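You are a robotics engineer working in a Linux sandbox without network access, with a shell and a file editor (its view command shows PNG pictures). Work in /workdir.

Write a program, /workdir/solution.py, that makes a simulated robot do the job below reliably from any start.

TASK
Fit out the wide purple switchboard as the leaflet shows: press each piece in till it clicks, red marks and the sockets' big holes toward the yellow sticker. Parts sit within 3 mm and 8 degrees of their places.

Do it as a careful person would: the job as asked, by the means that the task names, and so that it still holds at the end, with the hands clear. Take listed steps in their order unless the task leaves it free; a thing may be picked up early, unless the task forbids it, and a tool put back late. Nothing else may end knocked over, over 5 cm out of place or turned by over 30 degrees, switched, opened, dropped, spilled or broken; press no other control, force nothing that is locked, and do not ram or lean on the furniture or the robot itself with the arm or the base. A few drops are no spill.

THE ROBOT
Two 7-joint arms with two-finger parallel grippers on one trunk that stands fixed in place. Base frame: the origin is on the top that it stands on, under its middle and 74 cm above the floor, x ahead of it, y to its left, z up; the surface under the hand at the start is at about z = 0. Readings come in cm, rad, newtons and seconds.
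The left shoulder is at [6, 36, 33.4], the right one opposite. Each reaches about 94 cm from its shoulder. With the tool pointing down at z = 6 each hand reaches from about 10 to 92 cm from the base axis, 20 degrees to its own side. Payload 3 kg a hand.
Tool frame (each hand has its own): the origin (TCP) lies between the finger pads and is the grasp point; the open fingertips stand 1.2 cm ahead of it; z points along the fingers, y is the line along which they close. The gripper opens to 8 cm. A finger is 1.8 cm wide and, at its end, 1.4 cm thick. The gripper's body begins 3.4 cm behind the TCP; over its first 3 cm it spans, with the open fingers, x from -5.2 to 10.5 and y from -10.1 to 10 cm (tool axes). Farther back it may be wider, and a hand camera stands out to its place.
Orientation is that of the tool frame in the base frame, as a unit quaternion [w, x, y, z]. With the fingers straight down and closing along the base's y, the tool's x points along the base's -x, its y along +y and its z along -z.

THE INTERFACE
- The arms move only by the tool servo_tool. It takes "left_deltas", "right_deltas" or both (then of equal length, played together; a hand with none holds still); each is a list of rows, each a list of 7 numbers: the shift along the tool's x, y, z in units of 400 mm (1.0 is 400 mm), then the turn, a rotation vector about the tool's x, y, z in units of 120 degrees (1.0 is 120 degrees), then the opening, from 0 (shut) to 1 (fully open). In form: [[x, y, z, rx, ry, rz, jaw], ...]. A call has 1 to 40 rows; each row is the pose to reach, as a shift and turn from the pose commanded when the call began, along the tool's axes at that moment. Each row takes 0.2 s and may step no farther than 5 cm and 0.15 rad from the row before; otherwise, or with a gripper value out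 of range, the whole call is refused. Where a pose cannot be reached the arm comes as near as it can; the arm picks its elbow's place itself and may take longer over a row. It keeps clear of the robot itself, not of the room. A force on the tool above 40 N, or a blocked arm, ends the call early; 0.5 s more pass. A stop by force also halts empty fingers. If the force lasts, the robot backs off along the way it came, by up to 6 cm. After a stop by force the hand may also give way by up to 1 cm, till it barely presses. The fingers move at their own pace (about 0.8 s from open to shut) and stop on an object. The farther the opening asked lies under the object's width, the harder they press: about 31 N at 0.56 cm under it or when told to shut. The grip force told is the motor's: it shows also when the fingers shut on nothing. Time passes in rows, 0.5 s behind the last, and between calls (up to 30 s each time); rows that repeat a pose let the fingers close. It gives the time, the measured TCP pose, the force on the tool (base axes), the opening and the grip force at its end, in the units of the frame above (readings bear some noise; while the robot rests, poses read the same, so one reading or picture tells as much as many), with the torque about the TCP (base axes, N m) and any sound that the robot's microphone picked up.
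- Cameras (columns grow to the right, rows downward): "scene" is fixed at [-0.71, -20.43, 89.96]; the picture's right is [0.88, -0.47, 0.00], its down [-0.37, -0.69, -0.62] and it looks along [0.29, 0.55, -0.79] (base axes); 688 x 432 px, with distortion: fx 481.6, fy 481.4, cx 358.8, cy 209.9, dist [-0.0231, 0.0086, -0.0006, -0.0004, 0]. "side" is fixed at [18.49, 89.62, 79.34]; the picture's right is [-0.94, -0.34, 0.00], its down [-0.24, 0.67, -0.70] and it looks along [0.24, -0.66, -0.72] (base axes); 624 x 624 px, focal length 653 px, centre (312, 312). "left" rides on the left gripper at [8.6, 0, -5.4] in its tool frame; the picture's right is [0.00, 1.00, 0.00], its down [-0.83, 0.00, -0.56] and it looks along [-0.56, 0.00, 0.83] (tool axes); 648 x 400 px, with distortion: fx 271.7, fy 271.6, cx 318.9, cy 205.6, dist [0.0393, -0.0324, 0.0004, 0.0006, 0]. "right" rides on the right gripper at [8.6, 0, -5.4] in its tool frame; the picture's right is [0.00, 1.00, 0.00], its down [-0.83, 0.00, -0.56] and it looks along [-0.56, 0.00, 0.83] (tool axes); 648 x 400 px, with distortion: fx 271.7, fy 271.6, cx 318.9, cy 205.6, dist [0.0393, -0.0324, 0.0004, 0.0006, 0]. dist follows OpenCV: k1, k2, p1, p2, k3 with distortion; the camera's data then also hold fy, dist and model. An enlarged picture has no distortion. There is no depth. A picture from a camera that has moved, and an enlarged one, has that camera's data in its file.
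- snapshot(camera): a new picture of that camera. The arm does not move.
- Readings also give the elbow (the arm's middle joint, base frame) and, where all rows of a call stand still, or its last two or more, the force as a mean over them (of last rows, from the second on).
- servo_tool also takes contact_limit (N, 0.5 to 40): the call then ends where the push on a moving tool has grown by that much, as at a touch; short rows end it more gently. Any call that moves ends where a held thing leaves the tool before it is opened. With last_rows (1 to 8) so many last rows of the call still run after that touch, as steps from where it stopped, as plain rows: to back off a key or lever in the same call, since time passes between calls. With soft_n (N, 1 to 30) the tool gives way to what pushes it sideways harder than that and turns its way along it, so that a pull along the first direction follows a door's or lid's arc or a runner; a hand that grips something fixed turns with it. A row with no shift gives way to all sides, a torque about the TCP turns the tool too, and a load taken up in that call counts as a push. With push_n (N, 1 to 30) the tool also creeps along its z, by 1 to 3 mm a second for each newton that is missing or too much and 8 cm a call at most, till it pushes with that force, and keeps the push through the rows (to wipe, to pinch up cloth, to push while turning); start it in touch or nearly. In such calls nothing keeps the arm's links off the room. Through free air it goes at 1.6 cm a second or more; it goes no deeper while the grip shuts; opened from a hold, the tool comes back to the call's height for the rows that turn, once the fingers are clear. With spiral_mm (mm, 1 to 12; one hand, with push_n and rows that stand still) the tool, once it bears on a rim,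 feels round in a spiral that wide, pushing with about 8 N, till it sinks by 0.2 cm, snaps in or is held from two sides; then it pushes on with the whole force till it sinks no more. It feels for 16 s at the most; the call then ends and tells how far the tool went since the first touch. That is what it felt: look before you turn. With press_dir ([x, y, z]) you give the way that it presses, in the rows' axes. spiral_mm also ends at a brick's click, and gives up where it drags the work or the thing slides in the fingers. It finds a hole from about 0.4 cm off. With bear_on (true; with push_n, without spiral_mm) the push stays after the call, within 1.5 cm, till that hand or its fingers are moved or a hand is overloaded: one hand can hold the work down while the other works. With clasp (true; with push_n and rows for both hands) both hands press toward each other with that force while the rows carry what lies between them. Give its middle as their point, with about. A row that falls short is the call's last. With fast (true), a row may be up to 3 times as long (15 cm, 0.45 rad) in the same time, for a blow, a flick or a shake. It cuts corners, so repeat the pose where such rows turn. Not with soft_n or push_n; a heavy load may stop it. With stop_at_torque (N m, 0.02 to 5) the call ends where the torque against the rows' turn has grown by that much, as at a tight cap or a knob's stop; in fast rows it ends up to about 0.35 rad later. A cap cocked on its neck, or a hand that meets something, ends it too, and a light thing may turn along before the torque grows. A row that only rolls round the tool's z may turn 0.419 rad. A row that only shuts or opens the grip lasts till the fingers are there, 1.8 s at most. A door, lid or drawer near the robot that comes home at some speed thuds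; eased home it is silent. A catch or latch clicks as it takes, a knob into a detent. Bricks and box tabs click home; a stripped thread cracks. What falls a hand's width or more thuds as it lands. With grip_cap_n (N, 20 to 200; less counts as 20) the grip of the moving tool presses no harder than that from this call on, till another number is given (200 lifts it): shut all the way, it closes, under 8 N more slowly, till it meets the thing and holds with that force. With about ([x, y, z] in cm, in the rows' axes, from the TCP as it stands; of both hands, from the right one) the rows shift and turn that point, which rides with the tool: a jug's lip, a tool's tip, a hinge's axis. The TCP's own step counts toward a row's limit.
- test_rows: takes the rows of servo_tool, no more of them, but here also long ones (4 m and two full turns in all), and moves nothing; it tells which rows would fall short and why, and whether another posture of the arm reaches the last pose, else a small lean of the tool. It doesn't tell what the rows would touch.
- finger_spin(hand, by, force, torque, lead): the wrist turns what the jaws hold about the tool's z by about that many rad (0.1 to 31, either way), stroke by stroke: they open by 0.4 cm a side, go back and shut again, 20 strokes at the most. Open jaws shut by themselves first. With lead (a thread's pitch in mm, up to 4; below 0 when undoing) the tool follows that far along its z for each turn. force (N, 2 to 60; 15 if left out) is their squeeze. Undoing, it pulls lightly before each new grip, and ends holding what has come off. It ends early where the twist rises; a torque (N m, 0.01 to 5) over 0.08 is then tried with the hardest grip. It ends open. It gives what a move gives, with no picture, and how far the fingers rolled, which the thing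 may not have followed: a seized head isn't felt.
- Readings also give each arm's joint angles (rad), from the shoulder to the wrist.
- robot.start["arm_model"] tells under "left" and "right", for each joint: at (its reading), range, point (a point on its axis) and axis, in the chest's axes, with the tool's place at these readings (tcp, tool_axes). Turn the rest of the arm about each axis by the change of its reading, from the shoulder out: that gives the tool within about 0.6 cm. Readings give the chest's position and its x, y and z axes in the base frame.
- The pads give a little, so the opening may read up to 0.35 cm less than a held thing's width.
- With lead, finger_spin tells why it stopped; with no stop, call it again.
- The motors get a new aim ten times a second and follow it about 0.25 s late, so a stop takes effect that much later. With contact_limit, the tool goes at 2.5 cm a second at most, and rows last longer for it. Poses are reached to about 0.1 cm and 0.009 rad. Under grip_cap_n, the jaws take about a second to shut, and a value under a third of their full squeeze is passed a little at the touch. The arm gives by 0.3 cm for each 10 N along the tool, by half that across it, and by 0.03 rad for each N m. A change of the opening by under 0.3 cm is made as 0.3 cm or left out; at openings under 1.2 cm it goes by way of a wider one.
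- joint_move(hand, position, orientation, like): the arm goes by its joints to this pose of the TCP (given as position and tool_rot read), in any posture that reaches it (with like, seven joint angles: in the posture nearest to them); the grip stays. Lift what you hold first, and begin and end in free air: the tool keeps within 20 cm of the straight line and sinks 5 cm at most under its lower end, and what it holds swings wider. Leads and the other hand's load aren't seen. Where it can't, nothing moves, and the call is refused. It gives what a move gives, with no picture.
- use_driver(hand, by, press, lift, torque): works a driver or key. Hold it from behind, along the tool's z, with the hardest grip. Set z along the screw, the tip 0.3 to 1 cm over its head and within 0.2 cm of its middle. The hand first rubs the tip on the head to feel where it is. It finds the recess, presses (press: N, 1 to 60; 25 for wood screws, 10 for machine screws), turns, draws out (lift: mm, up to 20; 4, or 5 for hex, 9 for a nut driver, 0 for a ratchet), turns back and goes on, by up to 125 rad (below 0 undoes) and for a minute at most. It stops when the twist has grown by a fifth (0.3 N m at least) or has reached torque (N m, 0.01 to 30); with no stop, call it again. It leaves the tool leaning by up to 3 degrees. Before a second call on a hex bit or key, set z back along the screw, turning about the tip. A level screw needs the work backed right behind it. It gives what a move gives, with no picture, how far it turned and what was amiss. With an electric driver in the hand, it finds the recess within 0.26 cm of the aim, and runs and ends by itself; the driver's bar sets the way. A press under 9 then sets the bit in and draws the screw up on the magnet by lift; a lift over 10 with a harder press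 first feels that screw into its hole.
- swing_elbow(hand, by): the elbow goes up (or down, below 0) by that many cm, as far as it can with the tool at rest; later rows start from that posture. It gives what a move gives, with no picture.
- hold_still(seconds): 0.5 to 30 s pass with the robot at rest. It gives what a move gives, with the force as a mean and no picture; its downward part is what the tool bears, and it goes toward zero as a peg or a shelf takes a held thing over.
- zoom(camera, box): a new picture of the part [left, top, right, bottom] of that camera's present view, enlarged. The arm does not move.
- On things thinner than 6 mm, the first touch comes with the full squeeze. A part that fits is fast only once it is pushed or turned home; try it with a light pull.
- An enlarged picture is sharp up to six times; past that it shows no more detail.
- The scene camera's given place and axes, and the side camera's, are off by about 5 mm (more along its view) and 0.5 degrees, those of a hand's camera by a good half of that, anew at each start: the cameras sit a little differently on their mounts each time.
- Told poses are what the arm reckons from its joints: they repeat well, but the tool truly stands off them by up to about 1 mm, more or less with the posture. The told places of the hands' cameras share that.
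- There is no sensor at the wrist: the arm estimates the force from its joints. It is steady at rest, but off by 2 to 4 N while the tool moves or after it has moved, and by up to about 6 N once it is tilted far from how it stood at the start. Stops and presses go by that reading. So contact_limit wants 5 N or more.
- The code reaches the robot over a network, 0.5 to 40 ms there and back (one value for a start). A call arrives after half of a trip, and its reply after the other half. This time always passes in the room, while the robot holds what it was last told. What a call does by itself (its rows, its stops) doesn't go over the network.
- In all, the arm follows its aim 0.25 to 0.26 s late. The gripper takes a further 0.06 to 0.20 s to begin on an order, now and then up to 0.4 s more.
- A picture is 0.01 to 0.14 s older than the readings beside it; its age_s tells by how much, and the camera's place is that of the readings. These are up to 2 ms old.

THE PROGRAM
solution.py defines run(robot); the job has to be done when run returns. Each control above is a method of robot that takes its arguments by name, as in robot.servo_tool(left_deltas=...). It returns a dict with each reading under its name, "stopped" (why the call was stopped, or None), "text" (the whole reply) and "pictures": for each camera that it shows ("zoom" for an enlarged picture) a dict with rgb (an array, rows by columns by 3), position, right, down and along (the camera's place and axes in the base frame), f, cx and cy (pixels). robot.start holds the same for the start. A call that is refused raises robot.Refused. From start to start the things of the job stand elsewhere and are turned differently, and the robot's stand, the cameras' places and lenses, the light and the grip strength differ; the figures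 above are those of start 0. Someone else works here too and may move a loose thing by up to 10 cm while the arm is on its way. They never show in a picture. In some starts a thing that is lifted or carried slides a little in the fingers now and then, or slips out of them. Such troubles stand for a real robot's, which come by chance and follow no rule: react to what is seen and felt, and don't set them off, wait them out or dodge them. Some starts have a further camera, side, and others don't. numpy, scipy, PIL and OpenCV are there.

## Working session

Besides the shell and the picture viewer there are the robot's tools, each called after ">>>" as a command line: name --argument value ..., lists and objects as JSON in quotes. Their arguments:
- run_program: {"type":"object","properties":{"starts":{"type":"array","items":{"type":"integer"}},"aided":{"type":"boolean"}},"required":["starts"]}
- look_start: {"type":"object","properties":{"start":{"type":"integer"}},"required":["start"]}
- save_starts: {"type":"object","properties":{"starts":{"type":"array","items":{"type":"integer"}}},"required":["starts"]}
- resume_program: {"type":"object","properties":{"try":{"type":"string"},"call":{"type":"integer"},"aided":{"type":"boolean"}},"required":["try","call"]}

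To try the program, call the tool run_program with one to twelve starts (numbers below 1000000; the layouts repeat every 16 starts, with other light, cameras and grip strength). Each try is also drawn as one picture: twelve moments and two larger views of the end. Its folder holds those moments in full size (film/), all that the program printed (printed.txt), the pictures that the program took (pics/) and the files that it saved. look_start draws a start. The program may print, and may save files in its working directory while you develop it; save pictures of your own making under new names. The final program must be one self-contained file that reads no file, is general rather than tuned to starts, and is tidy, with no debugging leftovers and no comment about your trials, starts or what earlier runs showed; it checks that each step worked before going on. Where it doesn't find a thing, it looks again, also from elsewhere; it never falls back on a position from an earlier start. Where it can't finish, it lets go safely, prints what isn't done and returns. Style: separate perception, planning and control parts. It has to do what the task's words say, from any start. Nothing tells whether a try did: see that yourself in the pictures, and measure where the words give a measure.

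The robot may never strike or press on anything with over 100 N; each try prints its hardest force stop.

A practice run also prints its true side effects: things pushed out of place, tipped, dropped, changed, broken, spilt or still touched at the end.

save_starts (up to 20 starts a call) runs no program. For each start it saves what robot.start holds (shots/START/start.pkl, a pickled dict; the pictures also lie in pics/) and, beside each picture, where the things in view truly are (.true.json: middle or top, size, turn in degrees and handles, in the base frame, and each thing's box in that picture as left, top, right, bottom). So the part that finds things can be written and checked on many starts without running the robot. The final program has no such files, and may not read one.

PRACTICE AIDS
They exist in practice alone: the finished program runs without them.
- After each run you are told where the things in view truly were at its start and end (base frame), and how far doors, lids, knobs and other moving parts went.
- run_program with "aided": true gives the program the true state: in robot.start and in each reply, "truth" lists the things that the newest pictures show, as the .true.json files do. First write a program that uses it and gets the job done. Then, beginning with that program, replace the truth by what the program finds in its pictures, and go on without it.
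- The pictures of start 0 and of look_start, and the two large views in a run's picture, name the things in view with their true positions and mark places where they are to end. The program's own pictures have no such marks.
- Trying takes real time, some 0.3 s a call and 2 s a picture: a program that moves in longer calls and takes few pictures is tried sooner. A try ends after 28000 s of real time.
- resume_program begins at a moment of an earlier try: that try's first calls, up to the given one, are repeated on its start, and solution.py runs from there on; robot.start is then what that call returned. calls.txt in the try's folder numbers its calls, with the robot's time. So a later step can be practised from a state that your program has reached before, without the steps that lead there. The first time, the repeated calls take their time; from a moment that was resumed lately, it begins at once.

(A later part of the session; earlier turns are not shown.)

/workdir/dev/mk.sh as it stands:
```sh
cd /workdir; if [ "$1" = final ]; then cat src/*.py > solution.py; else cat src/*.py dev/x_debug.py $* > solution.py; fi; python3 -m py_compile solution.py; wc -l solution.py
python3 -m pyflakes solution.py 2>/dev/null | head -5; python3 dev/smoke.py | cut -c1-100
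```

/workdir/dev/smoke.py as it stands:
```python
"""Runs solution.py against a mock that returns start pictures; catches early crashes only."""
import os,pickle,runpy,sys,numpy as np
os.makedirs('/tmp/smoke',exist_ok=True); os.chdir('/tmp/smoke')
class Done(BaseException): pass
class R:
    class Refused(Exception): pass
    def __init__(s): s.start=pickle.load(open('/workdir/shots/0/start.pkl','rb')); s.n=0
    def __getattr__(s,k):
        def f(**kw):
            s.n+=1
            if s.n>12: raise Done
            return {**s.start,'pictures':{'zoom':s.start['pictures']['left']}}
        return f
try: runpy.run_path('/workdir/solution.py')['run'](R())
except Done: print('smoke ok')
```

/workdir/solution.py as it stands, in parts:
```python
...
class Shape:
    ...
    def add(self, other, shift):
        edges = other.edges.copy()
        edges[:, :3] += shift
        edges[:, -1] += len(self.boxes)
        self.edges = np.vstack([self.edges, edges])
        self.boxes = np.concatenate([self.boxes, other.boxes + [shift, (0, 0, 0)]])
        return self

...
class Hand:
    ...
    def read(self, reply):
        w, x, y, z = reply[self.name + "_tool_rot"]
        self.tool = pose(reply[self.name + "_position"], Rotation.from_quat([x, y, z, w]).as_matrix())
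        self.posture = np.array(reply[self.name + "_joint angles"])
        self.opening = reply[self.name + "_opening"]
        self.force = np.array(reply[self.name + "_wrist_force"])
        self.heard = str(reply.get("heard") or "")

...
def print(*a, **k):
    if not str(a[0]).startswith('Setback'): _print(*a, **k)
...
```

```bash
cd /workdir; cat src/g_plan.py
```

```text
OTHER = {"left": "right", "right": "left"}
UNSEEN = Shape().solid((120, 0, 14), (200, 400, 28)).solid((117, 0, 50), (100, 400, 200)).boxes
WALL = Shape().solid((50, 0, 50), (100, 400, 200)).boxes
HAND = Solids([(np.eye(4), HAND_BOXES)])
MARGINS = (10.5, 2.5, 2.5)    # kept on the way: a height that clears what lies on the top, and room for hand and arm


class Room:
    """Tells how freely one arm moves while the other stands still."""

    def __init__(self, chains, name, idle_posture, world, without=()):
        self.name, self.chain = name, chains[name]
        other_tool, (self.other_balls,) = chains[OTHER[name]].forward(idle_posture)
        large = [(np.eye(4), FIXTURES), (other_tool, HAND_BOXES)] + world.large_things()
        large += [(bump, HAND_BOXES) for bump in world.bumps]
        if world.leaflets:
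            large.append((pose(X * (max(leaflet[0, 3] for leaflet in world.leaflets) + LEAFLET_DEPTH)), WALL))
        else:
            large.append((np.eye(4), UNSEEN))
        self.large = Solids([(frame, boxes[:len(FIXTURES)]) for frame, boxes in large])
        self.all = Solids(large + world.small_things(without))

    def hand_gap(self, tools, bulk):
        return Solids([(np.asarray(tools) @ offset, boxes) for offset, boxes in bulk]).gap(self.all)

    def arm_gap(self, postures):
        """For each posture the least room of the links, and that between the hand and the robot."""
        tools, balls = self.chain.forward(postures)
        link, radius = self.chain.link, ARM_BALLS[:, 4]
        gaps = [(self.large.distances(balls[:, link > 2]).min(-1) - radius[link > 2]).min(-1)]
        other = np.broadcast_to(self.other_balls, balls.shape)
        for mine, those, theirs in ((link > 2, other, link >= 0), (link > 4, balls, link < 3)):
            between = np.linalg.norm(balls[:, mine, None] - those[:, None, theirs], axis=-1)
            gaps.append((between - radius[mine, None] - radius[theirs]).min((1, 2)))
            local = (those[:, theirs] - tools[:, None, :3, 3]) @ tools[:, :3, :3]
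            gaps.append((HAND.distances(local).min(-1) - radius[theirs]).min(-1))
        return np.min(gaps, axis=0)

    def height(self, postures, bulk):
        """How high over the top the links, the hand and its load stay in these postures."""
        tools, balls = self.chain.forward(postures)
        hand = Solids([(tools @ offset, boxes) for offset, boxes in bulk])
        return min((hand.centres[:, 2] - (abs(hand.turns[:, 2]) * hand.halves).sum(1)).min(),
                   (balls[..., 2] - ARM_BALLS[:, 4])[:, self.chain.link > 2].min())

    def best_posture(self, tools, near):
        """A posture for the first pose from which the arm can go on through the others, and its cost."""
        track = []
        for tool in tools:
            postures = self.chain.postures(tool)
            postures = postures[self.chain.slack(postures) > 0.04]
            if not len(postures):
                return None, np.inf
            chosen = cdist(track[-1], postures).argmin(1) if track else slice(None, None, len(postures) // 30 + 1)
            track.append(postures[chosen])
        track = np.array(track)
        stride = abs(np.diff(track, axis=0, prepend=track[:1])).max((0, 2))
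        gap = self.arm_gap(track.reshape(-1, 7)).reshape(len(tools), -1).min(0)
        cost = (4 * np.maximum(0.3 - self.chain.slack(track).min(0), 0) + np.interp(gap, (1.2, 1.8, 4), (9, 1.3, 0))
                + stride + 0.2 * abs(track[0] - near).max(1) + 0.15 * (track[-1][:, [2, 4]] ** 2).sum(1))
        cost[(gap < 1.2) | (stride > 1)] = np.inf
        return track[0, cost.argmin()], cost.min()

    def margins(self, postures, bulk):
        """The least height in these postures, the least room of the hand, and that of the arm."""
        yield self.height(postures, bulk)
        yield self.hand_gap(self.chain.forward(postures)[0], bulk)
        yield self.arm_gap(postures).min()

    def free_between(self, start, goal, bulk, least):
        steps = np.linspace(start, goal, int(abs(goal - start).max() / 0.06) + 2)
        points = self.chain.forward(steps)[0][:, :3, 3]
        way = unit(points[-1] - points[0])
        along = np.clip((points - points[0]) @ way, 0, np.linalg.norm(points[-1] - points[0]))
        return (np.linalg.norm(points - points[0] - along[:, None] * way, axis=1).max() < 18
                and points[:, 2].min() > points[[0, -1], 2].min() - 4
                and all(map(np.greater, self.margins(steps, bulk), least)))

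    def paths(self, start, goal, bulk):
        """Lists of postures that lead to the goal along straight joint moves, the short ones first."""
        least = np.minimum(MARGINS, np.subtract(list(self.margins([start, goal], bulk)), (1, 0.3, 0.3)))

        def extended(routes, via):
            near = sorted(routes[1:], key=lambda route: np.linalg.norm(route[-1] - via))[:2]
            return first(route + [via] for route in routes[:1] + near if self.free_between(route[-1], via, bulk, least))

        if self.free_between(start, goal, bulk, least):
            yield [goal]
        random = np.random.default_rng(0)
        vias = start + random.uniform(0, 1, (1500, 1)) * (goal - start)
        vias += random.normal(size=vias.shape) * random.uniform(0.05, 0.8, (len(vias), 1))
        vias = vias[self.chain.slack(vias) > 0.06]
        outward, backward = [[start]], [[goal]]
        for via in sorted(vias, key=lambda via: np.linalg.norm(via - start) + np.linalg.norm(via - goal)):
            if all(map(np.greater, self.margins([via], bulk), least + 1)):
                there, back = extended(outward, via), extended(backward, via)
                if there and back:
                    yield there[1:] + back[-2::-1]
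                elif there or back:
                    (outward if there else backward).append(there or back)


# ======================================================================================================
# Planning: grasps and transfers
# ======================================================================================================

HOLD_DEPTH = 0.48      # how far ahead of the TCP the held point lies
LEAST_PURCHASE = 0.35  # with less of a part between the pads, they may squeeze it out
LEAST_ENTRY = 0.4      # how far a part has to be in its place before the fingers let go
HOVER = 3.0            # the length of the straight way in to a stop
TRAVEL_HEIGHT = 14.0
WORK_MIDDLE = np.array([32.0, 5, 0])


@dataclass(eq=False)
class Grasp:
    """A way to hold a part, in the part's frame. Leaning, skewed, off-centre and shallow ones are for cramped spots."""
    kind: Kind
    yaw: float
    pitch: float = 0.0      # round the line along which the fingers close; a half turn comes from behind
    roll: float = 0.0
    skew: float = 0.0
    offset: float = 0.0     # along the face that is held, from its middle
    shallow: float = 0.0    # how much nearer to the fingertips it is held
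    by_foot: bool = False
    cost: float = 0.0

    @property
    def across(self):
        """The axis of the part along which the fingers close."""
        return int(abs(np.cos(self.yaw)) > 0.5)

    @property
    def size(self):
        return self.kind.foot[0] if self.by_foot else self.kind.size

    @property
    def width(self):
        return self.size[self.across]

    @property
    def span(self):
        """The room that the part takes between the fingers as they come in."""
        return (self.width + 1.8 * np.sin(abs(self.skew))) / np.cos(self.skew)

    @property
    def fits(self):
        """Whether the part can be set into its place with it."""
        plain = -20 * DEG < self.pitch < 35 * DEG and not (self.roll or self.skew or self.offset or self.by_foot)
        return plain and (self.across == 1 or self.kind.size != NARROW)

    def seen_from(self, turn):
        point = rot(2, self.yaw) @ X * self.offset
        point[2] = self.kind.foot[1] if self.by_foot else self.kind.grip
        return inverse(pose(point, turn) @ pose(-Z * (HOLD_DEPTH + self.shallow)))

    def hold(self):
        """The part's pose in the tool's frame as the fingers come in."""
        return self.seen_from(downward(self.yaw + self.skew, self.pitch) @ rot(0, self.roll))

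    def held(self):
        """And once they have squared it."""
        return self.seen_from(downward(self.yaw, self.pitch))

    def purchase(self):
        """How far the two faces that are held reach in from the pads' rims; the less of the two."""
        centre, half = self.kind.shape.boxes[0 if self.by_foot or self.kind is KNOB else 1]
        along = span(1, 0.05) * self.size[1 - self.across] / 2 * (self.kind is not KNOB)
        faces = grid((-1, 1), along, centre[2] + span(1, 0.25) * half[2])[:, [1, 0, 2]] * (1, self.width / 2, 1)
        x, _, z = carry(self.hold @ level((0, 0, 0), self.yaw), faces).T
        return np.minimum(PAD_HALF - abs(x), PAD_FRONT - z).reshape(2, -1).max(1).min()

    @property
    def parting(self):
        """The opening that lets the part go free."""
        return self.kind.size[self.across] + 1

    def releases(self):
        """Poses about the origin in which the part can be let go on or just over the top: the one nearest to upright
        and, if it would not stand in that, the one nearest to lying on its side."""
        frames = []
        for tilt in np.arange(0, 155, 5) * DEG:
            frame = pose(turn=rot(2, self.yaw) @ rot(1, -np.sign(self.pitch) * tilt) @ rot(2, -self.yaw))
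            frame = raised(frame, -lowest(frame, self.kind.shape.boxes))
            drop = max(0.3 - lowest(frame @ inverse(self.held), hand_boxes(FULL_OPENING)), 0)
            if drop <= 0.3 + 0.8 * tilt:
                frames.append(raised(frame, drop))
        on_its_side = sorted(frames[1:], key=lambda frame: abs(frame[2, 2]))[:1]
        return frames[:1] + (on_its_side if frames and tilt_of(frames[0]) > self.kind.toppling else [])


class Pinch:
    """A hold on a stray part by whatever faces the fingers meet. It only serves to move the part as it lies."""
    width, purchase = 1.2, PAD_HALF

    def __init__(self, part, turn, lift):
        corners = carry(part.frame, part.kind.corners)
        across = (corners - part.middle) @ turn[:, 1]
        point = part.middle + lift * Z + (across.min() + across.max()) / 2 * turn[:, 1]
        self.hold = self.held = inverse(pose(point, turn) @ pose(-Z * HOLD_DEPTH)) @ part.frame
        self.span = np.ptp(across)
        self.parting = self.span + 1
        self.cost = self.span + 3 * lift + 3 * (np.pi - tilt_of(turn))
        self.releases = [pose((0.3 - corners[:, 2].min()) * Z - point * (1, 1, 0)) @ part.frame]


class Touch:
    """One fingertip on top of a part that no grasp reaches. It only serves to slide the part into the open."""
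    purchase = PAD_HALF

    def __init__(self, part, yaw, pitch, opening, side):
        point = np.r_[part.middle[:2], carry(part.frame, part.kind.corners)[:, 2].max()]
        fingertip = pose((-0.8 * np.sign(pitch), side * (opening / 2 + 0.7), TIP))
        self.hold = self.held = fingertip @ inverse(pose(point, downward(yaw, pitch))) @ part.frame
        self.span = opening - 1.2
        self.cost = abs(pitch) / (20 * DEG) + opening / 8


def touches_of(part):
    options = itertools.product(np.radians(range(0, 360, 15)), np.radians(range(-45, 61, 15)), (1.2, 8), (-1, 1))
    return sorted((Touch(part, *option) for option in options), key=lambda touch: touch.cost)


def pinches_of(part):
    pinches = [Pinch(part, downward(yaw * DEG, pitch * DEG), lift)
               for yaw, pitch, lift in itertools.product(range(0, 360, 15), range(-30, 46, 15), (0, 0.4, 0.8))]
    return sorted((pinch for pinch in pinches if pinch.span < FULL_OPENING - 0.8), key=lambda pinch: pinch.cost)


def grasps_of(kind, frame=None):
    """The grasps of an upright part, or of a stray one at the frame, the plain ones first.
    Those of a stray one are the plainer the nearer to upright they can set it down."""
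    stray, round_one = frame is not None, kind is KNOB
    skews = (0,) if stray or round_one else (0, -15, 15, -30, 30)
    rolls = (0, -8, 8, -16, 16) if stray else (0, -8, 8)
    insets = () if round_one else ((0.7, 2), (0.3, 3)) if stray else ((0.7, 2),)
    grasps = []
    for yaw, pitch in itertools.product(range(0, 360, 15 if round_one else 90), range(-180, 180, 15)):
        turn = (frame[:3, :3] if stray else np.eye(3)) @ downward(yaw * DEG, pitch * DEG)
        lean = (np.pi - tilt_of(turn)) / DEG
        if lean > 50:
            continue
        depths = (0, 0.25, 0.5, 0.72) if stray else (min(abs(pitch) / 60, 0.4),)
        for roll, skew, shallow, by_foot in itertools.product(rolls, skews, depths, {False, abs(pitch) >= 90}):
            cost = (lean / 20 + abs(roll) / 2.7 + abs(skew) / 4 + 12 * shallow ** 2 * stray
                    + max(pitch - 50, -30 - pitch, 0) / 3)
            grasp = Grasp(kind, *np.radians([yaw, pitch, roll, skew]), 0, shallow, by_foot, cost)
            grasps.append(grasp)
            for side, (inset, more) in itertools.product((-1, 1), insets):
                offset = side * (grasp.size[1 - grasp.across] / 2 - inset)
                grasps.append(replace(grasp, offset=offset, cost=cost + more))
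    return sorted((grasp for grasp in grasps if grasp.span < FULL_OPENING - 1.2), key=lambda grasp: grasp.cost)


GRASPS = {kind: grasps_of(kind) for kind in KINDS}
FITTING_GRASPS = {kind: [replace(grasp, cost=grasp.cost + 8 * abs(grasp.pitch)) for grasp in grasps if grasp.fits]
                  for kind, grasps in GRASPS.items()}


def grasps_for(part):
    return grasps_of(part.kind, part.frame) if part.stray else GRASPS[part.kind]


def bulk_of(opening, kind=None, hold=None):
    """The hand and what it holds, as pairs of a pose in the tool's frame and the boxes that ride on it."""
    hand = [(np.eye(4), hand_boxes(opening))]
    return hand + [(hold, kind.shape.boxes)] if kind else hand


@dataclass
class Stop:
    """A pose to work at. The arm travels to the posture above it, and the hand comes in by way of hover."""
    tool: np.ndarray
    hover: np.ndarray
    above: np.ndarray
    posture: np.ndarray
    opening: float
    cost: float


@dataclass
class Transfer:
    """One part brought by one hand to a target: its place, or a spot from which it is easier to take.
    There is no pick if the part stands in its place already."""
    name: str
    part: Part
    grasp: Grasp
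    idle: np.ndarray
    pick: Stop
    target: np.ndarray = None
    drop: Stop = None
    place: Place = None

    @property
    def cost(self):
        return self.grasp.cost + sum(stop.cost for stop in (self.pick, self.drop) if stop)


class Planner:
    """Chooses hand, grasp and postures. It avoids what has failed before."""

    def __init__(self, start, world):
        self.chains = {name: Chain(start, name) for name in OTHER}
< truncated lines 310-334 >
...([tool], postures[name])
            if cost < np.inf and room.hand_gap(tool, bulk_of(FULL_OPENING)) > 2.5:
                found.append((cost + 2 * abs(np.sin(yaw)), name, posture, idle))
        return min(found, key=lambda entry: entry[0])[1:] if found else None

    def ways_in(self, room, tool):
        """Pairs of a hover pose and a pose above it, with what they cost."""
        point = tool[:3, 3]
        outward, inward = unit(np.array([point - room.chain.shoulder, WORK_MIDDLE - point]) * (1, 1, 0))
        axis = -tool[:3, 2]
        leaning = [(axis, Z, 0), (Z, Z, 0.5)] + [(axis, axis, 0)] * bool(axis[2] > 0.6)
        backs = [(Z, Z, 0)] if axis[2] > 0.999 else leaning
        for aside, (back, up, cost) in itertools.product((0 * Z, 6 * outward, 6 * inward, 12 * inward), backs):
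            hover = pose(HOVER * back) @ tool
            rise = up * max(TRAVEL_HEIGHT - hover[2, 3], 1) / up[2]
            yield hover, pose(rise + aside) @ hover, cost + np.linalg.norm(aside) / 15

    def stop(self, room, kind, hold, frame, openings, near, margin=0.2, berth=-np.inf):
        """How the hand gets to hold the part at this frame, or None. It has to keep margin from the known things
        and berth from the clutter."""
        tool, best = frame @ inverse(hold), None
        gaps = [room.hand_gap(tool, bulk_of(opening)) for opening in openings]
        risks = [5 * max(0.4 - gap, 0) + 0.8 * index if gap >= margin else np.inf for index, gap in enumerate(gaps)]
        if min(risks) == np.inf or room.best_posture([tool], near)[1] == np.inf:
            return None
        opening = openings[np.argmin(risks)]
        empty, loaded = bulk_of(opening), bulk_of(opening, kind, hold)
        for hover, above, cost in self.ways_in(room, tool):
            if best and best.cost < cost + 1.5:
                continue
            way = [between(hover, above, share) for share in (0, 0.2, 0.4, 0.6, 0.8, 1)]
            if min(room.hand_gap(between(tool, hover, 0.5), empty), room.hand_gap(way, loaded)) >= margin:
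                posture, effort = room.best_posture([above, hover, tool], near)
                clutter = Solids([([tool, *way[:2]], hand_boxes(opening))]).distances(self.world.clutter).min(initial=9)
                cost += effort + 0.5 * max(3 - room.hand_gap(above, loaded), 0) + 6 * np.clip(1.5 - clutter, 0, 1.5)
                if clutter > berth and cost < (best.cost if best else np.inf):
                    best = Stop(tool, hover, above, posture, opening, cost)
        if best:
            failed = sum(name == room.name and alike(where, tool, 3, 0.2) for name, where in self.failures)
            best.cost += min(risks) + 6 * failed
        return best

    def pick(self, room, idle, part, grasp, near):
        stop = self.stop(room, part.kind, grasp.hold, part.frame, (grasp.span + 1.2, grasp.span + 0.7), near)
        return stop and Transfer(room.name, part, grasp, idle, stop)

    def picks(self, part, postures, grasps, without=(), place=None):
        """The ways to take the part with these grasps, and on to the place, but for those far worse than the best."""
        idles = {name: self.idle_posture(OTHER[name], part.frame[:3, 3]) for name in OTHER}
        rooms = [self.room(name, idle, (part, *without)) for name, idle in idles.items()]
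        found = []
        for grasp, room in ((grasp, room) for grasp in grasps if grasp.purchase > LEAST_PURCHASE for room in rooms):
            if grasp.cost > 0.1 and grasp.cost + 0.5 > min((pick.cost for pick in found), default=np.inf):
                break
            pick = self.pick(room, idles[room.name], part, grasp, postures[room.name])
            if pick:
                found += self.set_in(pick, place) if place else [pick]
        return sorted(found, key=lambda pick: pick.cost)

    def set_in(self, pick, place):
        """The ways to go on from the pick and set the part into the place."""
        kind, room = place.kind, self.room(pick.name, pick.idle, (pick.part,))
        for target in place.targets():
            entered = self.world.board @ raised(target, kind.sink - LEAST_ENTRY + 0.1)
            stop = self.stop(room, kind, pick.grasp.hold, entered, [pick.grasp.width + 0.6], pick.pick.posture, 0)
            if stop:
                yield replace(pick, target=target, drop=stop, place=place)

    def entry_depth(self, transfer, hold):
        """How far the fingers can take the part into its place."""
        sink, room = transfer.part.kind.sink, self.room(transfer.name, transfer.idle, (transfer.part,))
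        for depth in np.arange(sink - 0.3, LEAST_ENTRY, -0.04):
            tool = self.world.board @ raised(transfer.target, sink - depth) @ inverse(hold)
            if room.hand_gap(tool, bulk_of(transfer.drop.opening)) > 0.08:
                return depth
        return LEAST_ENTRY

    def put_down(self, pick, frame):
        """The way to go on from the pick and set the part down on the top, if the hand can."""
        room, grasp = self.room(pick.name, pick.idle, (pick.part,)), pick.grasp
        stop = self.stop(room, pick.part.kind, grasp.held, frame, [grasp.parting], pick.pick.posture, berth=1.5)
        return stop and replace(pick, target=frame, drop=stop)

    def direct(self, part, place, postures):
        return self.picks(part, postures, FITTING_GRASPS[part.kind], place=place)

    def free_spots(self, part):
        """Bare spots on the top between the arms, the roomy and handy ones first."""
        spots = grid(np.arange(18, 46, 3), span(33, 3), [1.0])
        spots = spots[abs(spots[:, 1] - self.world.board[1, 3]) < 32]
        room = Solids(self.world.large_things() + self.world.small_things((part,))).distances(spots).min(-1)
        room = np.minimum(room, cdist(spots[:, :2], self.world.clutter[:, :2]).min(1, initial=99))
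        order = np.argsort(0.5 * np.maximum(8 - room, 0) + np.linalg.norm(spots - WORK_MIDDLE, axis=1) / 15)
        chosen = []
        for spot in spots[order][room[order] > 4.2] * (1, 1, 0):
            if all(np.linalg.norm(spot - other) > 5 for other in chosen):
                chosen.append(spot)
        return chosen

    def by_way_of_the_top(self, part, place, postures):
        """The best way to move the part to a spot from which it can go to its place, and the cost of both legs."""
        picks = self.picks(part, postures, GRASPS[part.kind])[:6]
        best, least, lying = None, np.inf, part.frame
        for count, spot in enumerate(self.free_spots(part)[:10] if picks else []):
            if count >= 2 and best:
                break
            for yaw in yaw_of(self.world.board) + np.arange(8 if part.kind.marked else 4) * np.pi / 4:
                part.frame = level(spot, yaw)
                onward = min((way.cost for way in self.direct(part, place, postures)), default=np.inf)
                for pick, half_turns in itertools.product(picks, range(1 if part.kind.marked else 2)):
                    frame = level(spot, yaw + np.pi * half_turns)
                    way = pick.cost + onward + 0.5 < least and self.put_down(pick, frame)
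                    if way and way.cost + onward < least:
                        best, least = way, way.cost + onward
        part.frame = lying
        return best, least

    def slide_to(self, touch, frame):
        """The way to go on from the touch and slide the part to the frame, if the hand can."""
        room, pick = self.room(touch.name, touch.idle, (touch.part,)), touch.pick
        shift = pose(frame[:3, 3] - touch.part.frame[:3, 3])
        tool, hover, above = shift @ np.array([pick.tool, pick.hover, pick.above])
        way = [between(pick.tool, tool, share) for share in (0.25, 0.5, 0.75, 1)]
        way += [between(hover, above, share) for share in (0, 0.5, 1)]
        posture, cost = room.best_posture([pick.above, pick.hover, pick.tool, *way], pick.posture)
        if cost == np.inf or room.hand_gap(way, bulk_of(pick.opening)) < 0.2:
            return None
        return replace(touch, target=frame, drop=Stop(tool, hover, above, posture, pick.opening, cost))

    def sliding(self, part, postures):
        """A transfer that slides a part on the top toward the board, to where it is easiest to take; or None."""
        on_the_top = lowest(part.frame, part.kind.shape.boxes) < 0.5
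        touches = self.picks(part, postures, touches_of(part)) if on_the_top else []
        things = Solids(self.world.large_things() + self.world.small_things((part,)))
        inward, ways = np.sign(self.world.board[:3, 3] - part.middle), []
        for angle, length in itertools.product(np.linspace(0, np.pi / 2, 5), (4, 8)):
            shift = length * inward * rot(2, angle)[:, 0]
            track = [pose(share * shift) @ part.frame for share in np.linspace(0.2, 1, 5)]
            swept = Solids([(track, part.kind.shape.boxes)])
            if swept.gap(things) > 0.1 and swept.distances(self.world.clutter).min(initial=9) > 2:
                ways += filter(None, [first(self.slide_to(touch, track[-1]) for touch in touches)])
        return min(ways, key=lambda way: way.cost + self.cost_to_take(part, way.target), default=None)

    def clearing(self, part, postures):
        """A transfer that takes away a neighbour which keeps the fingers from the part."""
        near = [other for other in self.world.loose
                if other is not part and not other.stray and apart(other.frame, part.frame)[0] < 14]
        if self.picks(part, postures, grasps_for(part), near):
            for other in sorted(near, key=lambda other: apart(other.frame, part.frame)[0]):
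                own_place = next(place for place in PLACES[::-1] if place.kind is other.kind)
                way, _ = self.by_way_of_the_top(other, own_place, postures)
                if way:
                    return way
        return None

    def making_room(self, part, postures):
        return self.clearing(part, postures) or self.sliding(part, postures)

    def transfer(self, place, postures, working):
        """The next transfer toward filling the place; working is the hand that moved last."""
        parts = [part for part in self.world.loose if part.kind is place.kind and not part.stray]
        ways = [(way, way.cost + (way.name != working)) for part in parts for way in self.direct(part, place, postures)]
        for part in sorted(parts, key=lambda part: np.linalg.norm(part.frame[:3, 3] - WORK_MIDDLE)):
            awkward = min((cost for _, cost in ways), default=np.inf) > 7
            if awkward and not any(way and not way.place for way, _ in ways):
                way, cost = self.by_way_of_the_top(part, place, postures)
                ways.append((way, cost + 2))
        way = min(ways, key=lambda entry: entry[1], default=(None,))[0]
        return way or first(self.making_room(part, postures) for part in parts)

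    def renewed(self, transfer, near):
        """The same transfer for the world as it is now known, or None if it cannot be done any more."""
        room = self.room(transfer.name, transfer.idle, (transfer.part,))
        pick = self.pick(room, transfer.idle, transfer.part, transfer.grasp, near)
        return pick and self.onward(replace(transfer, pick=pick.pick))

    def onward(self, transfer):
        """The transfer with its second half planned anew, or None."""
        if transfer.place:
            return min(self.set_in(transfer, transfer.place), key=lambda way: way.cost, default=None)
        return (self.slide_to if isinstance(transfer.grasp, Touch) else self.put_down)(transfer, transfer.target)

    def aside(self, transfer):
        """The best way to put the held part down anywhere, upright or ready to be stood up; or None."""
        transfer, best, least = replace(transfer, place=None), None, np.inf
        for count, spot in enumerate(self.free_spots(transfer.part)[:12]):
            if count >= 2 and least < 12:
                break
            for release, yaw in itertools.product(transfer.grasp.releases, np.arange(8) * np.pi / 4):
                way = self.put_down(transfer, level(spot, yaw) @ release)
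                cost = way.drop.cost + self.cost_to_come(way) if way else np.inf
                if cost < least:
                    best, least = way, cost
        return best

    def cost_to_come(self, way):
        """What it costs to take the part up again, if it is let go too far from upright to stand."""
        kind, tilt = way.part.kind, tilt_of(way.target)
        if tilt < kind.toppling:
            return 0.0
        topple = turned(unit(np.cross(Z, way.target[:3, 2])) * max(np.pi / 2 - tilt, 0))
        frame = pose(way.target[:3, 3], topple @ way.target[:3, :3])
        return self.cost_to_take(way.part, raised(frame, -lowest(frame, kind.shape.boxes)))

    def cost_to_take(self, part, frame):
        """What it would cost to take the part up if it lay at the frame."""
        moved = Part(part.kind, frame)
        picks = self.picks(moved, {name: self.idle_posture(name) for name in OTHER}, grasps_for(moved), (part,))
        return picks[0].cost if picks else 99.0

    def pressing(self, part, postures):
        """If the stray part stands in an open place of its kind, the right way round: how to press it home there."""
        places = [place for place in self.world.open_places()
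                  if place.kind is part.kind and self.pressed.count(place) < 2]
        for place, target in ((place, target) for place in places for target in place.targets()):
            if stands_in(part.kind, self.world.board @ target, part.frame):
                ways, on_the_rim = [], self.world.board @ raised(target, part.kind.sink)
                for name, grasp in itertools.product(OTHER, FITTING_GRASPS[part.kind]):
                    idle = self.idle_posture(OTHER[name], part.frame[:3, 3])
                    room = self.room(name, idle, (part,))
                    stop = self.stop(room, part.kind, grasp.hold, on_the_rim, [grasp.width + 0.6], postures[name], 0)
                    ways += [Transfer(name, part, grasp, idle, None, target, stop, place)] if stop else []
                return min(ways, key=lambda way: way.cost, default=None)
        return None

    def rescue(self, part, postures):
        """A transfer that presses a stray part home, or brings it onto the top, upright or nearer to it; or None."""
        picks = (pick for grasps in (grasps_for(part), pinches_of(part)) for pick in self.picks(part, postures, grasps))
        return self.pressing(part, postures) or first(map(self.aside, picks)) or self.making_room(part, postures)

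    def next_transfer(self, places, postures, working):
        """What to do next toward filling the places, stray parts first; or None."""
        rescues = (self.rescue(part, postures) for part in self.world.loose if part.stray)
        transfers = (self.transfer(place, postures, working) for place in places)
        return first(itertools.chain(rescues, transfers))
```

```bash
cd /workdir; cat src/h_hand.py src/f_reach.py src/c_world.py
```

```text
# ======================================================================================================
# Control: one arm with its gripper and camera
# ======================================================================================================

SHIFT_UNIT, TURN_UNIT, MOST_ROWS = 40.0, 120 * DEG, 40
GENTLE = 12    # N; the push at which a move near the work stops


class Setback(Exception):
    """A step did not go as planned."""


class Lost(Setback):
    """The room is not as the program knows it."""


class Slipped(Lost):
    """A part has left the fingers."""


class Hand:
    def __init__(self, robot, name):
        self.robot, self.name = robot, name
        self.camera = View(robot.start["pictures"][name])
        self.mount, self.calibrated = np.eye(4), False
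        self.way_out = []
        self.read(robot.start)
        self.jaw = min(self.opening, FULL_OPENING)

    def read(self, reply):
        w, x, y, z = reply[self.name + "_tool_rot"]
        self.tool = pose(reply[self.name + "_position"], Rotation.from_quat([x, y, z, w]).as_matrix())
        self.posture = np.array(reply[self.name + "_joint angles"])
        self.opening = reply[self.name + "_opening"]
        self.force = np.array(reply[self.name + "_wrist_force"])
        self.heard = str(reply.get("heard") or "")

    def play(self, poses, **options):
        """Takes the tool through the poses, one a row. Tells whether it got to the end without a stop."""
        for done in range(0, len(poses), MOST_ROWS):
            steps = inverse(self.tool) @ np.array(poses[done:done + MOST_ROWS])
            rows = np.c_[steps[:, :3, 3] / SHIFT_UNIT, rotvec(steps[:, :3, :3]) / TURN_UNIT,
                         np.full(len(steps), self.jaw / FULL_OPENING)]
            try:
                reply = self.robot.servo_tool(**{self.name + "_deltas": rows.tolist()}, **options)
            except self.robot.Refused as refusal:
                raise Setback(f"a move of the {self.name} hand was refused: {refusal}") from refusal
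            if self.stopped(reply):
                return False
            if not self.is_at(poses[done + len(steps) - 1], 3, 6 * DEG):
                raise Setback(f"the {self.name} hand fell short")
        return True

    def stopped(self, reply):
        """Takes in the reply to a move and tells whether the move was cut short."""
        self.read(reply)
        if "left the tool" in (reply["stopped"] or "") and self.jaw == 0:
            self.jaw = max(self.opening, 0.5)
            self.read(self.robot.hold_still(seconds=2))
            raise Slipped(f"a part slipped out of the {self.name} hand")
        return bool(reply["stopped"])

    def way(self, *targets, step=3.0):
        """Rows along straight lines from the tool through the targets."""
        poses = [self.tool]
        for target in targets:
            distance, angle = apart(poses[-1], target)
            shares = np.linspace(0, 1, int(max(distance / step, angle / 0.12)) + 2)[1:]
            poses += [between(poses[-1], target, share) for share in shares]
        return poses[1:]

    def move(self, *targets):
        """Goes through the targets, which should be clear of everything."""
        for way in (targets, targets[-1:]):
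            if not self.play(self.way(*way) + [targets[-1]]):
                raise Setback(f"the {self.name} hand met something on its way")
            if self.is_at(targets[-1]):
                return
        raise Setback(f"the {self.name} hand fell short")

    def is_at(self, target, distance=0.5, angle=3 * DEG):
        return alike(self.tool, target, distance, angle)

    def withdraw(self):
        """Goes back out the way that it came in."""
        way = [target for target in self.way_out if target[2, 3] > self.tool[2, 3] + 0.3]
        if way:
            self.move(*way)
        self.way_out = []

    def holds(self):
        return self.jaw == 0 and self.opening > 0.6

    def feel_toward(self, *targets, limit, step):
        """Creeps through the targets till something pushes back. Tells whether it did."""
        return not self.play(self.way(*targets, step=step), contact_limit=limit)

    def stroke(self, target):
        """Goes to the target while it bears down lightly."""
        self.play(self.way(target, step=0.4), push_n=7, press_dir=(-self.tool[2, :3]).tolist())

    def set_opening(self, opening):
        self.jaw = min(opening, FULL_OPENING)
        self.play([self.tool])

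    def lower_and_let_go(self):
        """Sets what it holds on whatever lies straight below."""
        self.way_out = [raised(self.tool, max(TRAVEL_HEIGHT - self.tool[2, 3], 0))]
        self.feel_toward(raised(self.tool, 1.5 - self.tool[2, 3]), limit=7, step=0.3)
        self.set_opening(self.opening + 1)

    def jump(self, posture, tool):
        """Goes by the joints to the posture, in which the tool has this pose. Tells whether it got there."""
        x, y, z, w = Rotation.from_matrix(tool[:3, :3]).as_quat().tolist()
        return not self.stopped(self.robot.joint_move(hand=self.name, position=tool[:3, 3].tolist(),
                                                      orientation=[w, x, y, z], like=posture.tolist()))

    def pixels(self, points):
        """Where the points lie in the whole picture of the hand's camera."""
        return self.camera.project(carry(self.camera.frame @ inverse(self.tool @ CAMERA @ self.mount), points))

    def zoom(self, box):
        picture = self.robot.zoom(camera=self.name, box=[int(round(edge)) for edge in box])["pictures"]["zoom"]
        view = View(picture, self.mount)
        self.tool = view.told @ inverse(CAMERA)
        return view

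    def look(self, points):
        """A picture enlarged round the points."""
        size = self.camera.size
        pixels = np.clip(self.pixels(points), 0, size)
        half = size / 2 * np.clip((np.ptp(pixels, axis=0) + 12) / size, 1 / 6, 1).max()
        middle = np.clip((pixels.min(0) + pixels.max(0)) / 2, half, size - half)
        return self.zoom(np.r_[middle - half, middle + half])

    def look_ahead(self):
        return [self.zoom(np.r_[0, 0, self.camera.size])], self.fingers()

    def look_all_over(self):
        half = self.camera.size / 2
        return [self.zoom(np.r_[corner, corner + half + 8]) for corner in grid((0, 1), (0, 1)) * (half - 8)]

    def fingers(self):
        return self.tool, finger_boxes(self.opening)

    def calibrate(self):
        """Finds how the camera sits on its mount from where it sees the open fingers."""
        mount = camera_mount(self.look(carry(self.tool, grid((-1, 1), (-6, 6), (-0.7, 1.2)))), self.opening)
        self.calibrated = mount is not None
        if self.calibrated:
            self.mount = mount


# ======================================================================================================
# Planning: postures and the room that they need
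# ======================================================================================================

class Solids:
    """Boxes in the base frame, from pairs of a frame (or many frames) and the boxes that ride on it."""

    def __init__(self, things):
        turns, centres, halves = [], [], []
        for frames, boxes in things:
            frames = np.reshape(frames, (-1, 4, 4))
            turns.append(np.repeat(frames[:, :3, :3], len(boxes), axis=0))
            centres.append((boxes[:, 0] @ frames[:, :3, :3].transpose(0, 2, 1) + frames[:, None, :3, 3]).reshape(-1, 3))
            halves.append(np.tile(boxes[:, 1], (len(frames), 1)))
        self.turns, self.centres, self.halves = map(np.concatenate, (turns, centres, halves))

    def distances(self, points):
        """From each point to each box; below zero inside it."""
        axes = self.turns.transpose(1, 0, 2).reshape(3, -1)
        local = (points @ axes).reshape(*points.shape[:-1], len(self.centres), 3)
        beyond = abs(local - np.einsum("mi,mij->mj", self.centres, self.turns)) - self.halves
        return np.linalg.norm(np.maximum(beyond, 0), axis=-1) + np.minimum(beyond.max(-1), 0)

    def gap(self, other, limit=4.0):
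        """The least room between these boxes and the other's, by separating axes; limit at the most."""
        mine, theirs = np.nonzero(other.distances(self.centres) < np.linalg.norm(self.halves, axis=1)[:, None] + limit)
        if not len(mine):
            return limit
        a, b = self.turns[mine].transpose(0, 2, 1), other.turns[theirs].transpose(0, 2, 1)
        axes = unit(np.concatenate([a, b, np.cross(a[:, :, None], b[:, None]).reshape(-1, 9, 3)], axis=1))
        room = abs(axes @ (self.centres[mine] - other.centres[theirs])[..., None])
        for sides, halves in ((a, self.halves[mine]), (b, other.halves[theirs])):
            room -= abs(axes @ sides.transpose(0, 2, 1)) @ halves[..., None]
        room[np.linalg.norm(axes, axis=-1) < 0.5] = -np.inf
        return min(limit, room.max(1).min())


class Chain:
    """The kinematics of one arm. A posture is a row of seven joint angles."""

    def __init__(self, start, name):
        model = start["arm_model"][name]
        self.shoulder = np.array(start["chest position"]) + np.array(model["point"][1]) @ np.array(start["chest axes"])
        self.low, self.high = np.array(model["range"]).T
        self.high[3] -= 0.08
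        self.low[4], self.high[4] = -1.5, 1.5    # short of where the wrist flips over
        self.signs = np.where(np.arange(7) % 2, 1, np.sign(model["axis"][0][2]))
        self.link = ARM_BALLS[:, 0].astype(int)

    def forward(self, postures):
        """The tool's poses and the centres of the arm's balls."""
        angles = np.atleast_2d(postures) * self.signs
        turns = [rot(2, np.zeros(len(angles)))]
        for joint in range(7):
            turns.append(turns[-1] @ rot(1 if joint % 2 else 2, angles[:, joint]))
        elbow = turns[3] @ UPPER_ARM
        wrist = elbow + turns[4] @ FOREARM
        tool = wrist + turns[6] @ WRIST
        origins = [0 * elbow] * 4 + [elbow - turns[4] @ UPPER_ARM, wrist - turns[5] @ (UPPER_ARM + FOREARM),
                                     wrist - turns[6] @ (UPPER_ARM + FOREARM),
                                     tool - turns[7] @ (UPPER_ARM + FOREARM + WRIST)]
        balls = np.einsum("knij,kj->nki", np.array(turns)[self.link], ARM_BALLS[:, 1:4])
        tools = np.tile(np.eye(4), (len(angles), 1, 1))
        tools[:, :3, :3], tools[:, :3, 3] = turns[7], tool + self.shoulder
        return tools, balls + np.array(origins)[self.link].transpose(1, 0, 2) + self.shoulder

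    def postures(self, tool):
        """Postures that reach the pose, over the last joint's range in two branches; NaN where there is none."""
        q7 = np.linspace(self.low[6], self.high[6], 145) * self.signs[6]
        sixth = tool[:3, :3] @ rot(2, -q7)
        wrist = tool[:3, 3] - sixth @ WRIST - self.shoulder
        upper, fore = np.linalg.norm(UPPER_ARM), np.linalg.norm(FOREARM)
        found = []
        with np.errstate(invalid="ignore"):
            bend = np.arccos(((wrist ** 2).sum(1) - upper ** 2 - fore ** 2) / (2 * upper * fore))
            q4 = np.arctan2(*UPPER_ARM[::2]) - np.arctan2(*FOREARM[::2]) + bend
            in_fourth, in_sixth = rot(1, -q4) @ UPPER_ARM + FOREARM, np.einsum("nji,nj->ni", sixth, wrist)
            swing = np.arccos(in_fourth[:, 2] / np.hypot(in_sixth[:, 0], in_sixth[:, 2]))
            q6 = (1.8 - swing - np.arctan2(in_sixth[:, 0], in_sixth[:, 2])) % (2 * np.pi) - 1.8
            in_fifth = np.einsum("nij,nj->ni", rot(1, q6), in_sixth) * np.sign(in_fourth[:, :1])
            q5 = -np.arctan2(in_fifth[:, 1], in_fifth[:, 0])
            for shoulder_side in (1, -1):
                third = shoulder_side * sixth @ rot(1, -q6) @ rot(2, -q5) @ rot(1, -q4)
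                q1, q3 = np.arctan2(third[:, 1, 2], third[:, 0, 2]), np.arctan2(third[:, 2, 1], -third[:, 2, 0])
                q2 = shoulder_side * np.arccos(np.clip(shoulder_side * third[:, 2, 2], -1, 1))
                found.append(np.stack([q1, q2, q3, q4, q5, q6, q7], 1) * self.signs)
        return np.concatenate(found)

    def slack(self, postures):
        """How far the postures keep from the joints' limits. The elbow folds less far while the forearm is twisted."""
        room = np.minimum(postures - self.low, self.high - postures)
        room[..., 3] -= 0.17 * np.sin(postures[..., 4]) ** 4
        return np.nan_to_num(room.min(-1), nan=-1)

    def folded_up(self, twist):
        """A posture high above the work, pointing ahead; twist turns the shoulder's housings."""
        return np.array([twist, -0.2, -twist, 1.1, 0, 2.2, 0]) * self.signs


@dataclass(eq=False)
class Part:
    kind: Kind
    frame: np.ndarray
    score: float = 1.0      # how well its outline and colours were seen
    outline: float = 1.0    # how well its outline alone was

    @property
    def stray(self):
        """Whether it lies any other way than upright on the top."""
        return tilt_of(self.frame) > 3 * DEG or abs(self.frame[2, 3]) > 0.3

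    @property
    def middle(self):
        return carry(self.frame, Z * self.kind.crown / 2)

    def covers(self, point, margin):
        return (abs(carry(inverse(self.frame), point)[:2]) < np.divide(self.kind.size, 2) + margin).all()


def stands_in(kind, seat, frame):
    """Whether a part at the frame is in the place with this seat, upright and the right way round."""
    error = inverse(seat) @ frame
    return (np.linalg.norm(error[:2, 3]) < 0.45 and error[2, 3] < kind.sink - 0.1
            and abs(yaw_of(error)) < 7 * DEG and tilt_of(error) < 16 * DEG)


@dataclass
class World:
    """What the program knows of the room."""
    board: np.ndarray = None
    leaflets: list = field(default_factory=list)
    loose: list = field(default_factory=list)
    fitted: list = field(default_factory=list)
    last_seen: list = field(default_factory=list)
    bumps: list = field(default_factory=list)
    clutter: np.ndarray = field(default_factory=lambda: np.zeros((0, 3)))

    def open_places(self):
        return [place for place in PLACES if place not in self.fitted]

    def missing_kinds(self):
        """The kinds of which fewer parts are known than are still wanted."""
        wanted, known = [place.kind for place in self.open_places()], [part.kind for part in self.loose]
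        return [kind for kind in KINDS if wanted.count(kind) > known.count(kind)]

    def lose(self, part, point):
        """Forgets where the part is, but for a point near which to look for it."""
        self.loose = [other for other in self.loose if other is not part]
        self.last_seen.append(point)

    def large_things(self):
        things = [(leaflet, LEAFLET.boxes) for leaflet in self.leaflets]
        return things + ([(self.board, assembly(tuple(self.fitted)).boxes)] if self.board is not None else [])

    def small_things(self, without=()):
        return [(part.frame, part.kind.shape.boxes) for part in self.loose if part not in without]
```

```bash
cd /workdir; export OMP_NUM_THREADS=1; bash dev/mk.sh final; awk 'length>120{print FILENAME": "FNR": "length}' solution.py; python3 - <<'E'
import ast,re,collections
src=open('solution.py').read()
t=ast.parse(src)
names=set()
for n in ast.walk(t):
    if isinstance(n,(ast.FunctionDef,ast.ClassDef)): names.add(n.name)
for n in t.body:
    if isinstance(n,ast.Assign):
        for x in n.targets:
            for y in ast.walk(x):
                if isinstance(y,ast.Name): names.add(y.id)
    if isinstance(n,(ast.Import,ast.ImportFrom)):
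        for a in n.names: names.add(a.asname or a.name)
for n in sorted(names):
    if len(re.findall(r'\b'+re.escape(n)+r'\b',src))<2: print('unused',n)
E
grep -n "#" solution.py | grep -v "=====" | head -120
```

```text
2457 solution.py
Stopping: the left hand fell short.
Not fitted: socket, socket, regulator, fuse holder, switch, switch, switch, switch, switch, blank, n
unused run
18:# Geometry
120:# The shapes of the things
123:# A tint weighs red, green and blue so that a surface scores higher than what usually lies around it.
256:    size: tuple        # of the face that the fingers hold
257:    top: float         # height of that face
258:    sink: float        # how far the part goes into its place
259:    marked: bool       # whether it has a right way round
260:    straddle: float    # opening of the fingers that press it home
261:    crown: float       # height of what they press on
262:    grip: float        # height of the point that is held
263:    spots: dict        # points on its top, by their colour, that tell its kind and which way it lies
336:# The board's frame has its origin in the middle of its top and y toward the sticker.
346:    on: Kind = None    # the part that takes it, if not the board itself
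387:# The leaflet leans back; its frame has the origin in the middle of its foot line and y up the sheet.
392:# The hand, in the tool's frame.
426:# The arm stretched upward from its shoulder: the three spans between its joints, and balls that cover its links
427:# (link, x, y, z, radius). Link 0 is the foot. Round the foot and the wrist the robot keeps more room than they take.
440:# What the arms keep clear of round the work: the top, the camera's mast, the sides of the cell and its far corner.
452:    score: float = 1.0      # how well its outline and colours were seen
453:    outline: float = 1.0    # how well its outline alone was
507:# Perception: fitting a shape's edges to pictures
624:    support: float      # share of the visible edges that the pictures confirm
625:    seen: float         # number of samples that they confirm
626:    spread: np.ndarray  # covariance of shift and turn
698:# Perception: finding the things
765:SURE, LIKELY = 0.6, 0.3                     # scores of a part that is found, and of one worth a closer look
766:LYING = (1, 1, 0.001, 0.001, 0.001, 0.3)    # the doubt in the pose of a thing that stands on a known level
1173:# Planning: postures and the room that they need
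1217:        self.low[4], self.high[4] = -1.5, 1.5    # short of where the wrist flips over
1275:MARGINS = (10.5, 2.5, 2.5)    # kept on the way: a height that clears what lies on the top, and room for hand and arm
1374:# Planning: grasps and transfers
1377:HOLD_DEPTH = 0.48      # how far ahead of the TCP the held point lies
1378:LEAST_PURCHASE = 0.35  # with less of a part between the pads, they may squeeze it out
1379:LEAST_ENTRY = 0.4      # how far a part has to be in its place before the fingers let go
1380:HOVER = 3.0            # the length of the straight way in to a stop
1390:    pitch: float = 0.0      # round the line along which the fingers close; a half turn comes from behind
1393:    offset: float = 0.0     # along the face that is held, from its middle
1394:    shallow: float = 0.0    # how much nearer to the fingertips it is held
1579:        self.failures = []    # pairs of a hand and a pose at which it had a setback
1580:        self.pressed = []     # places in which a stray part was pressed as it stood
1840:# Control: one arm with its gripper and camera
1844:GENTLE = 12    # N; the push at which a move near the work stops
1993:# Control: the job
1998:CLEARANCE = 0.5       # between a part and the rim while it is lined up
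2001:ATTEMPTS = 10         # setbacks in a row after which the job is given up
2016:    # ---- Getting about
2060:    # ---- Looking
2204:    # ---- Moving a part
2414:    # ---- The whole
```

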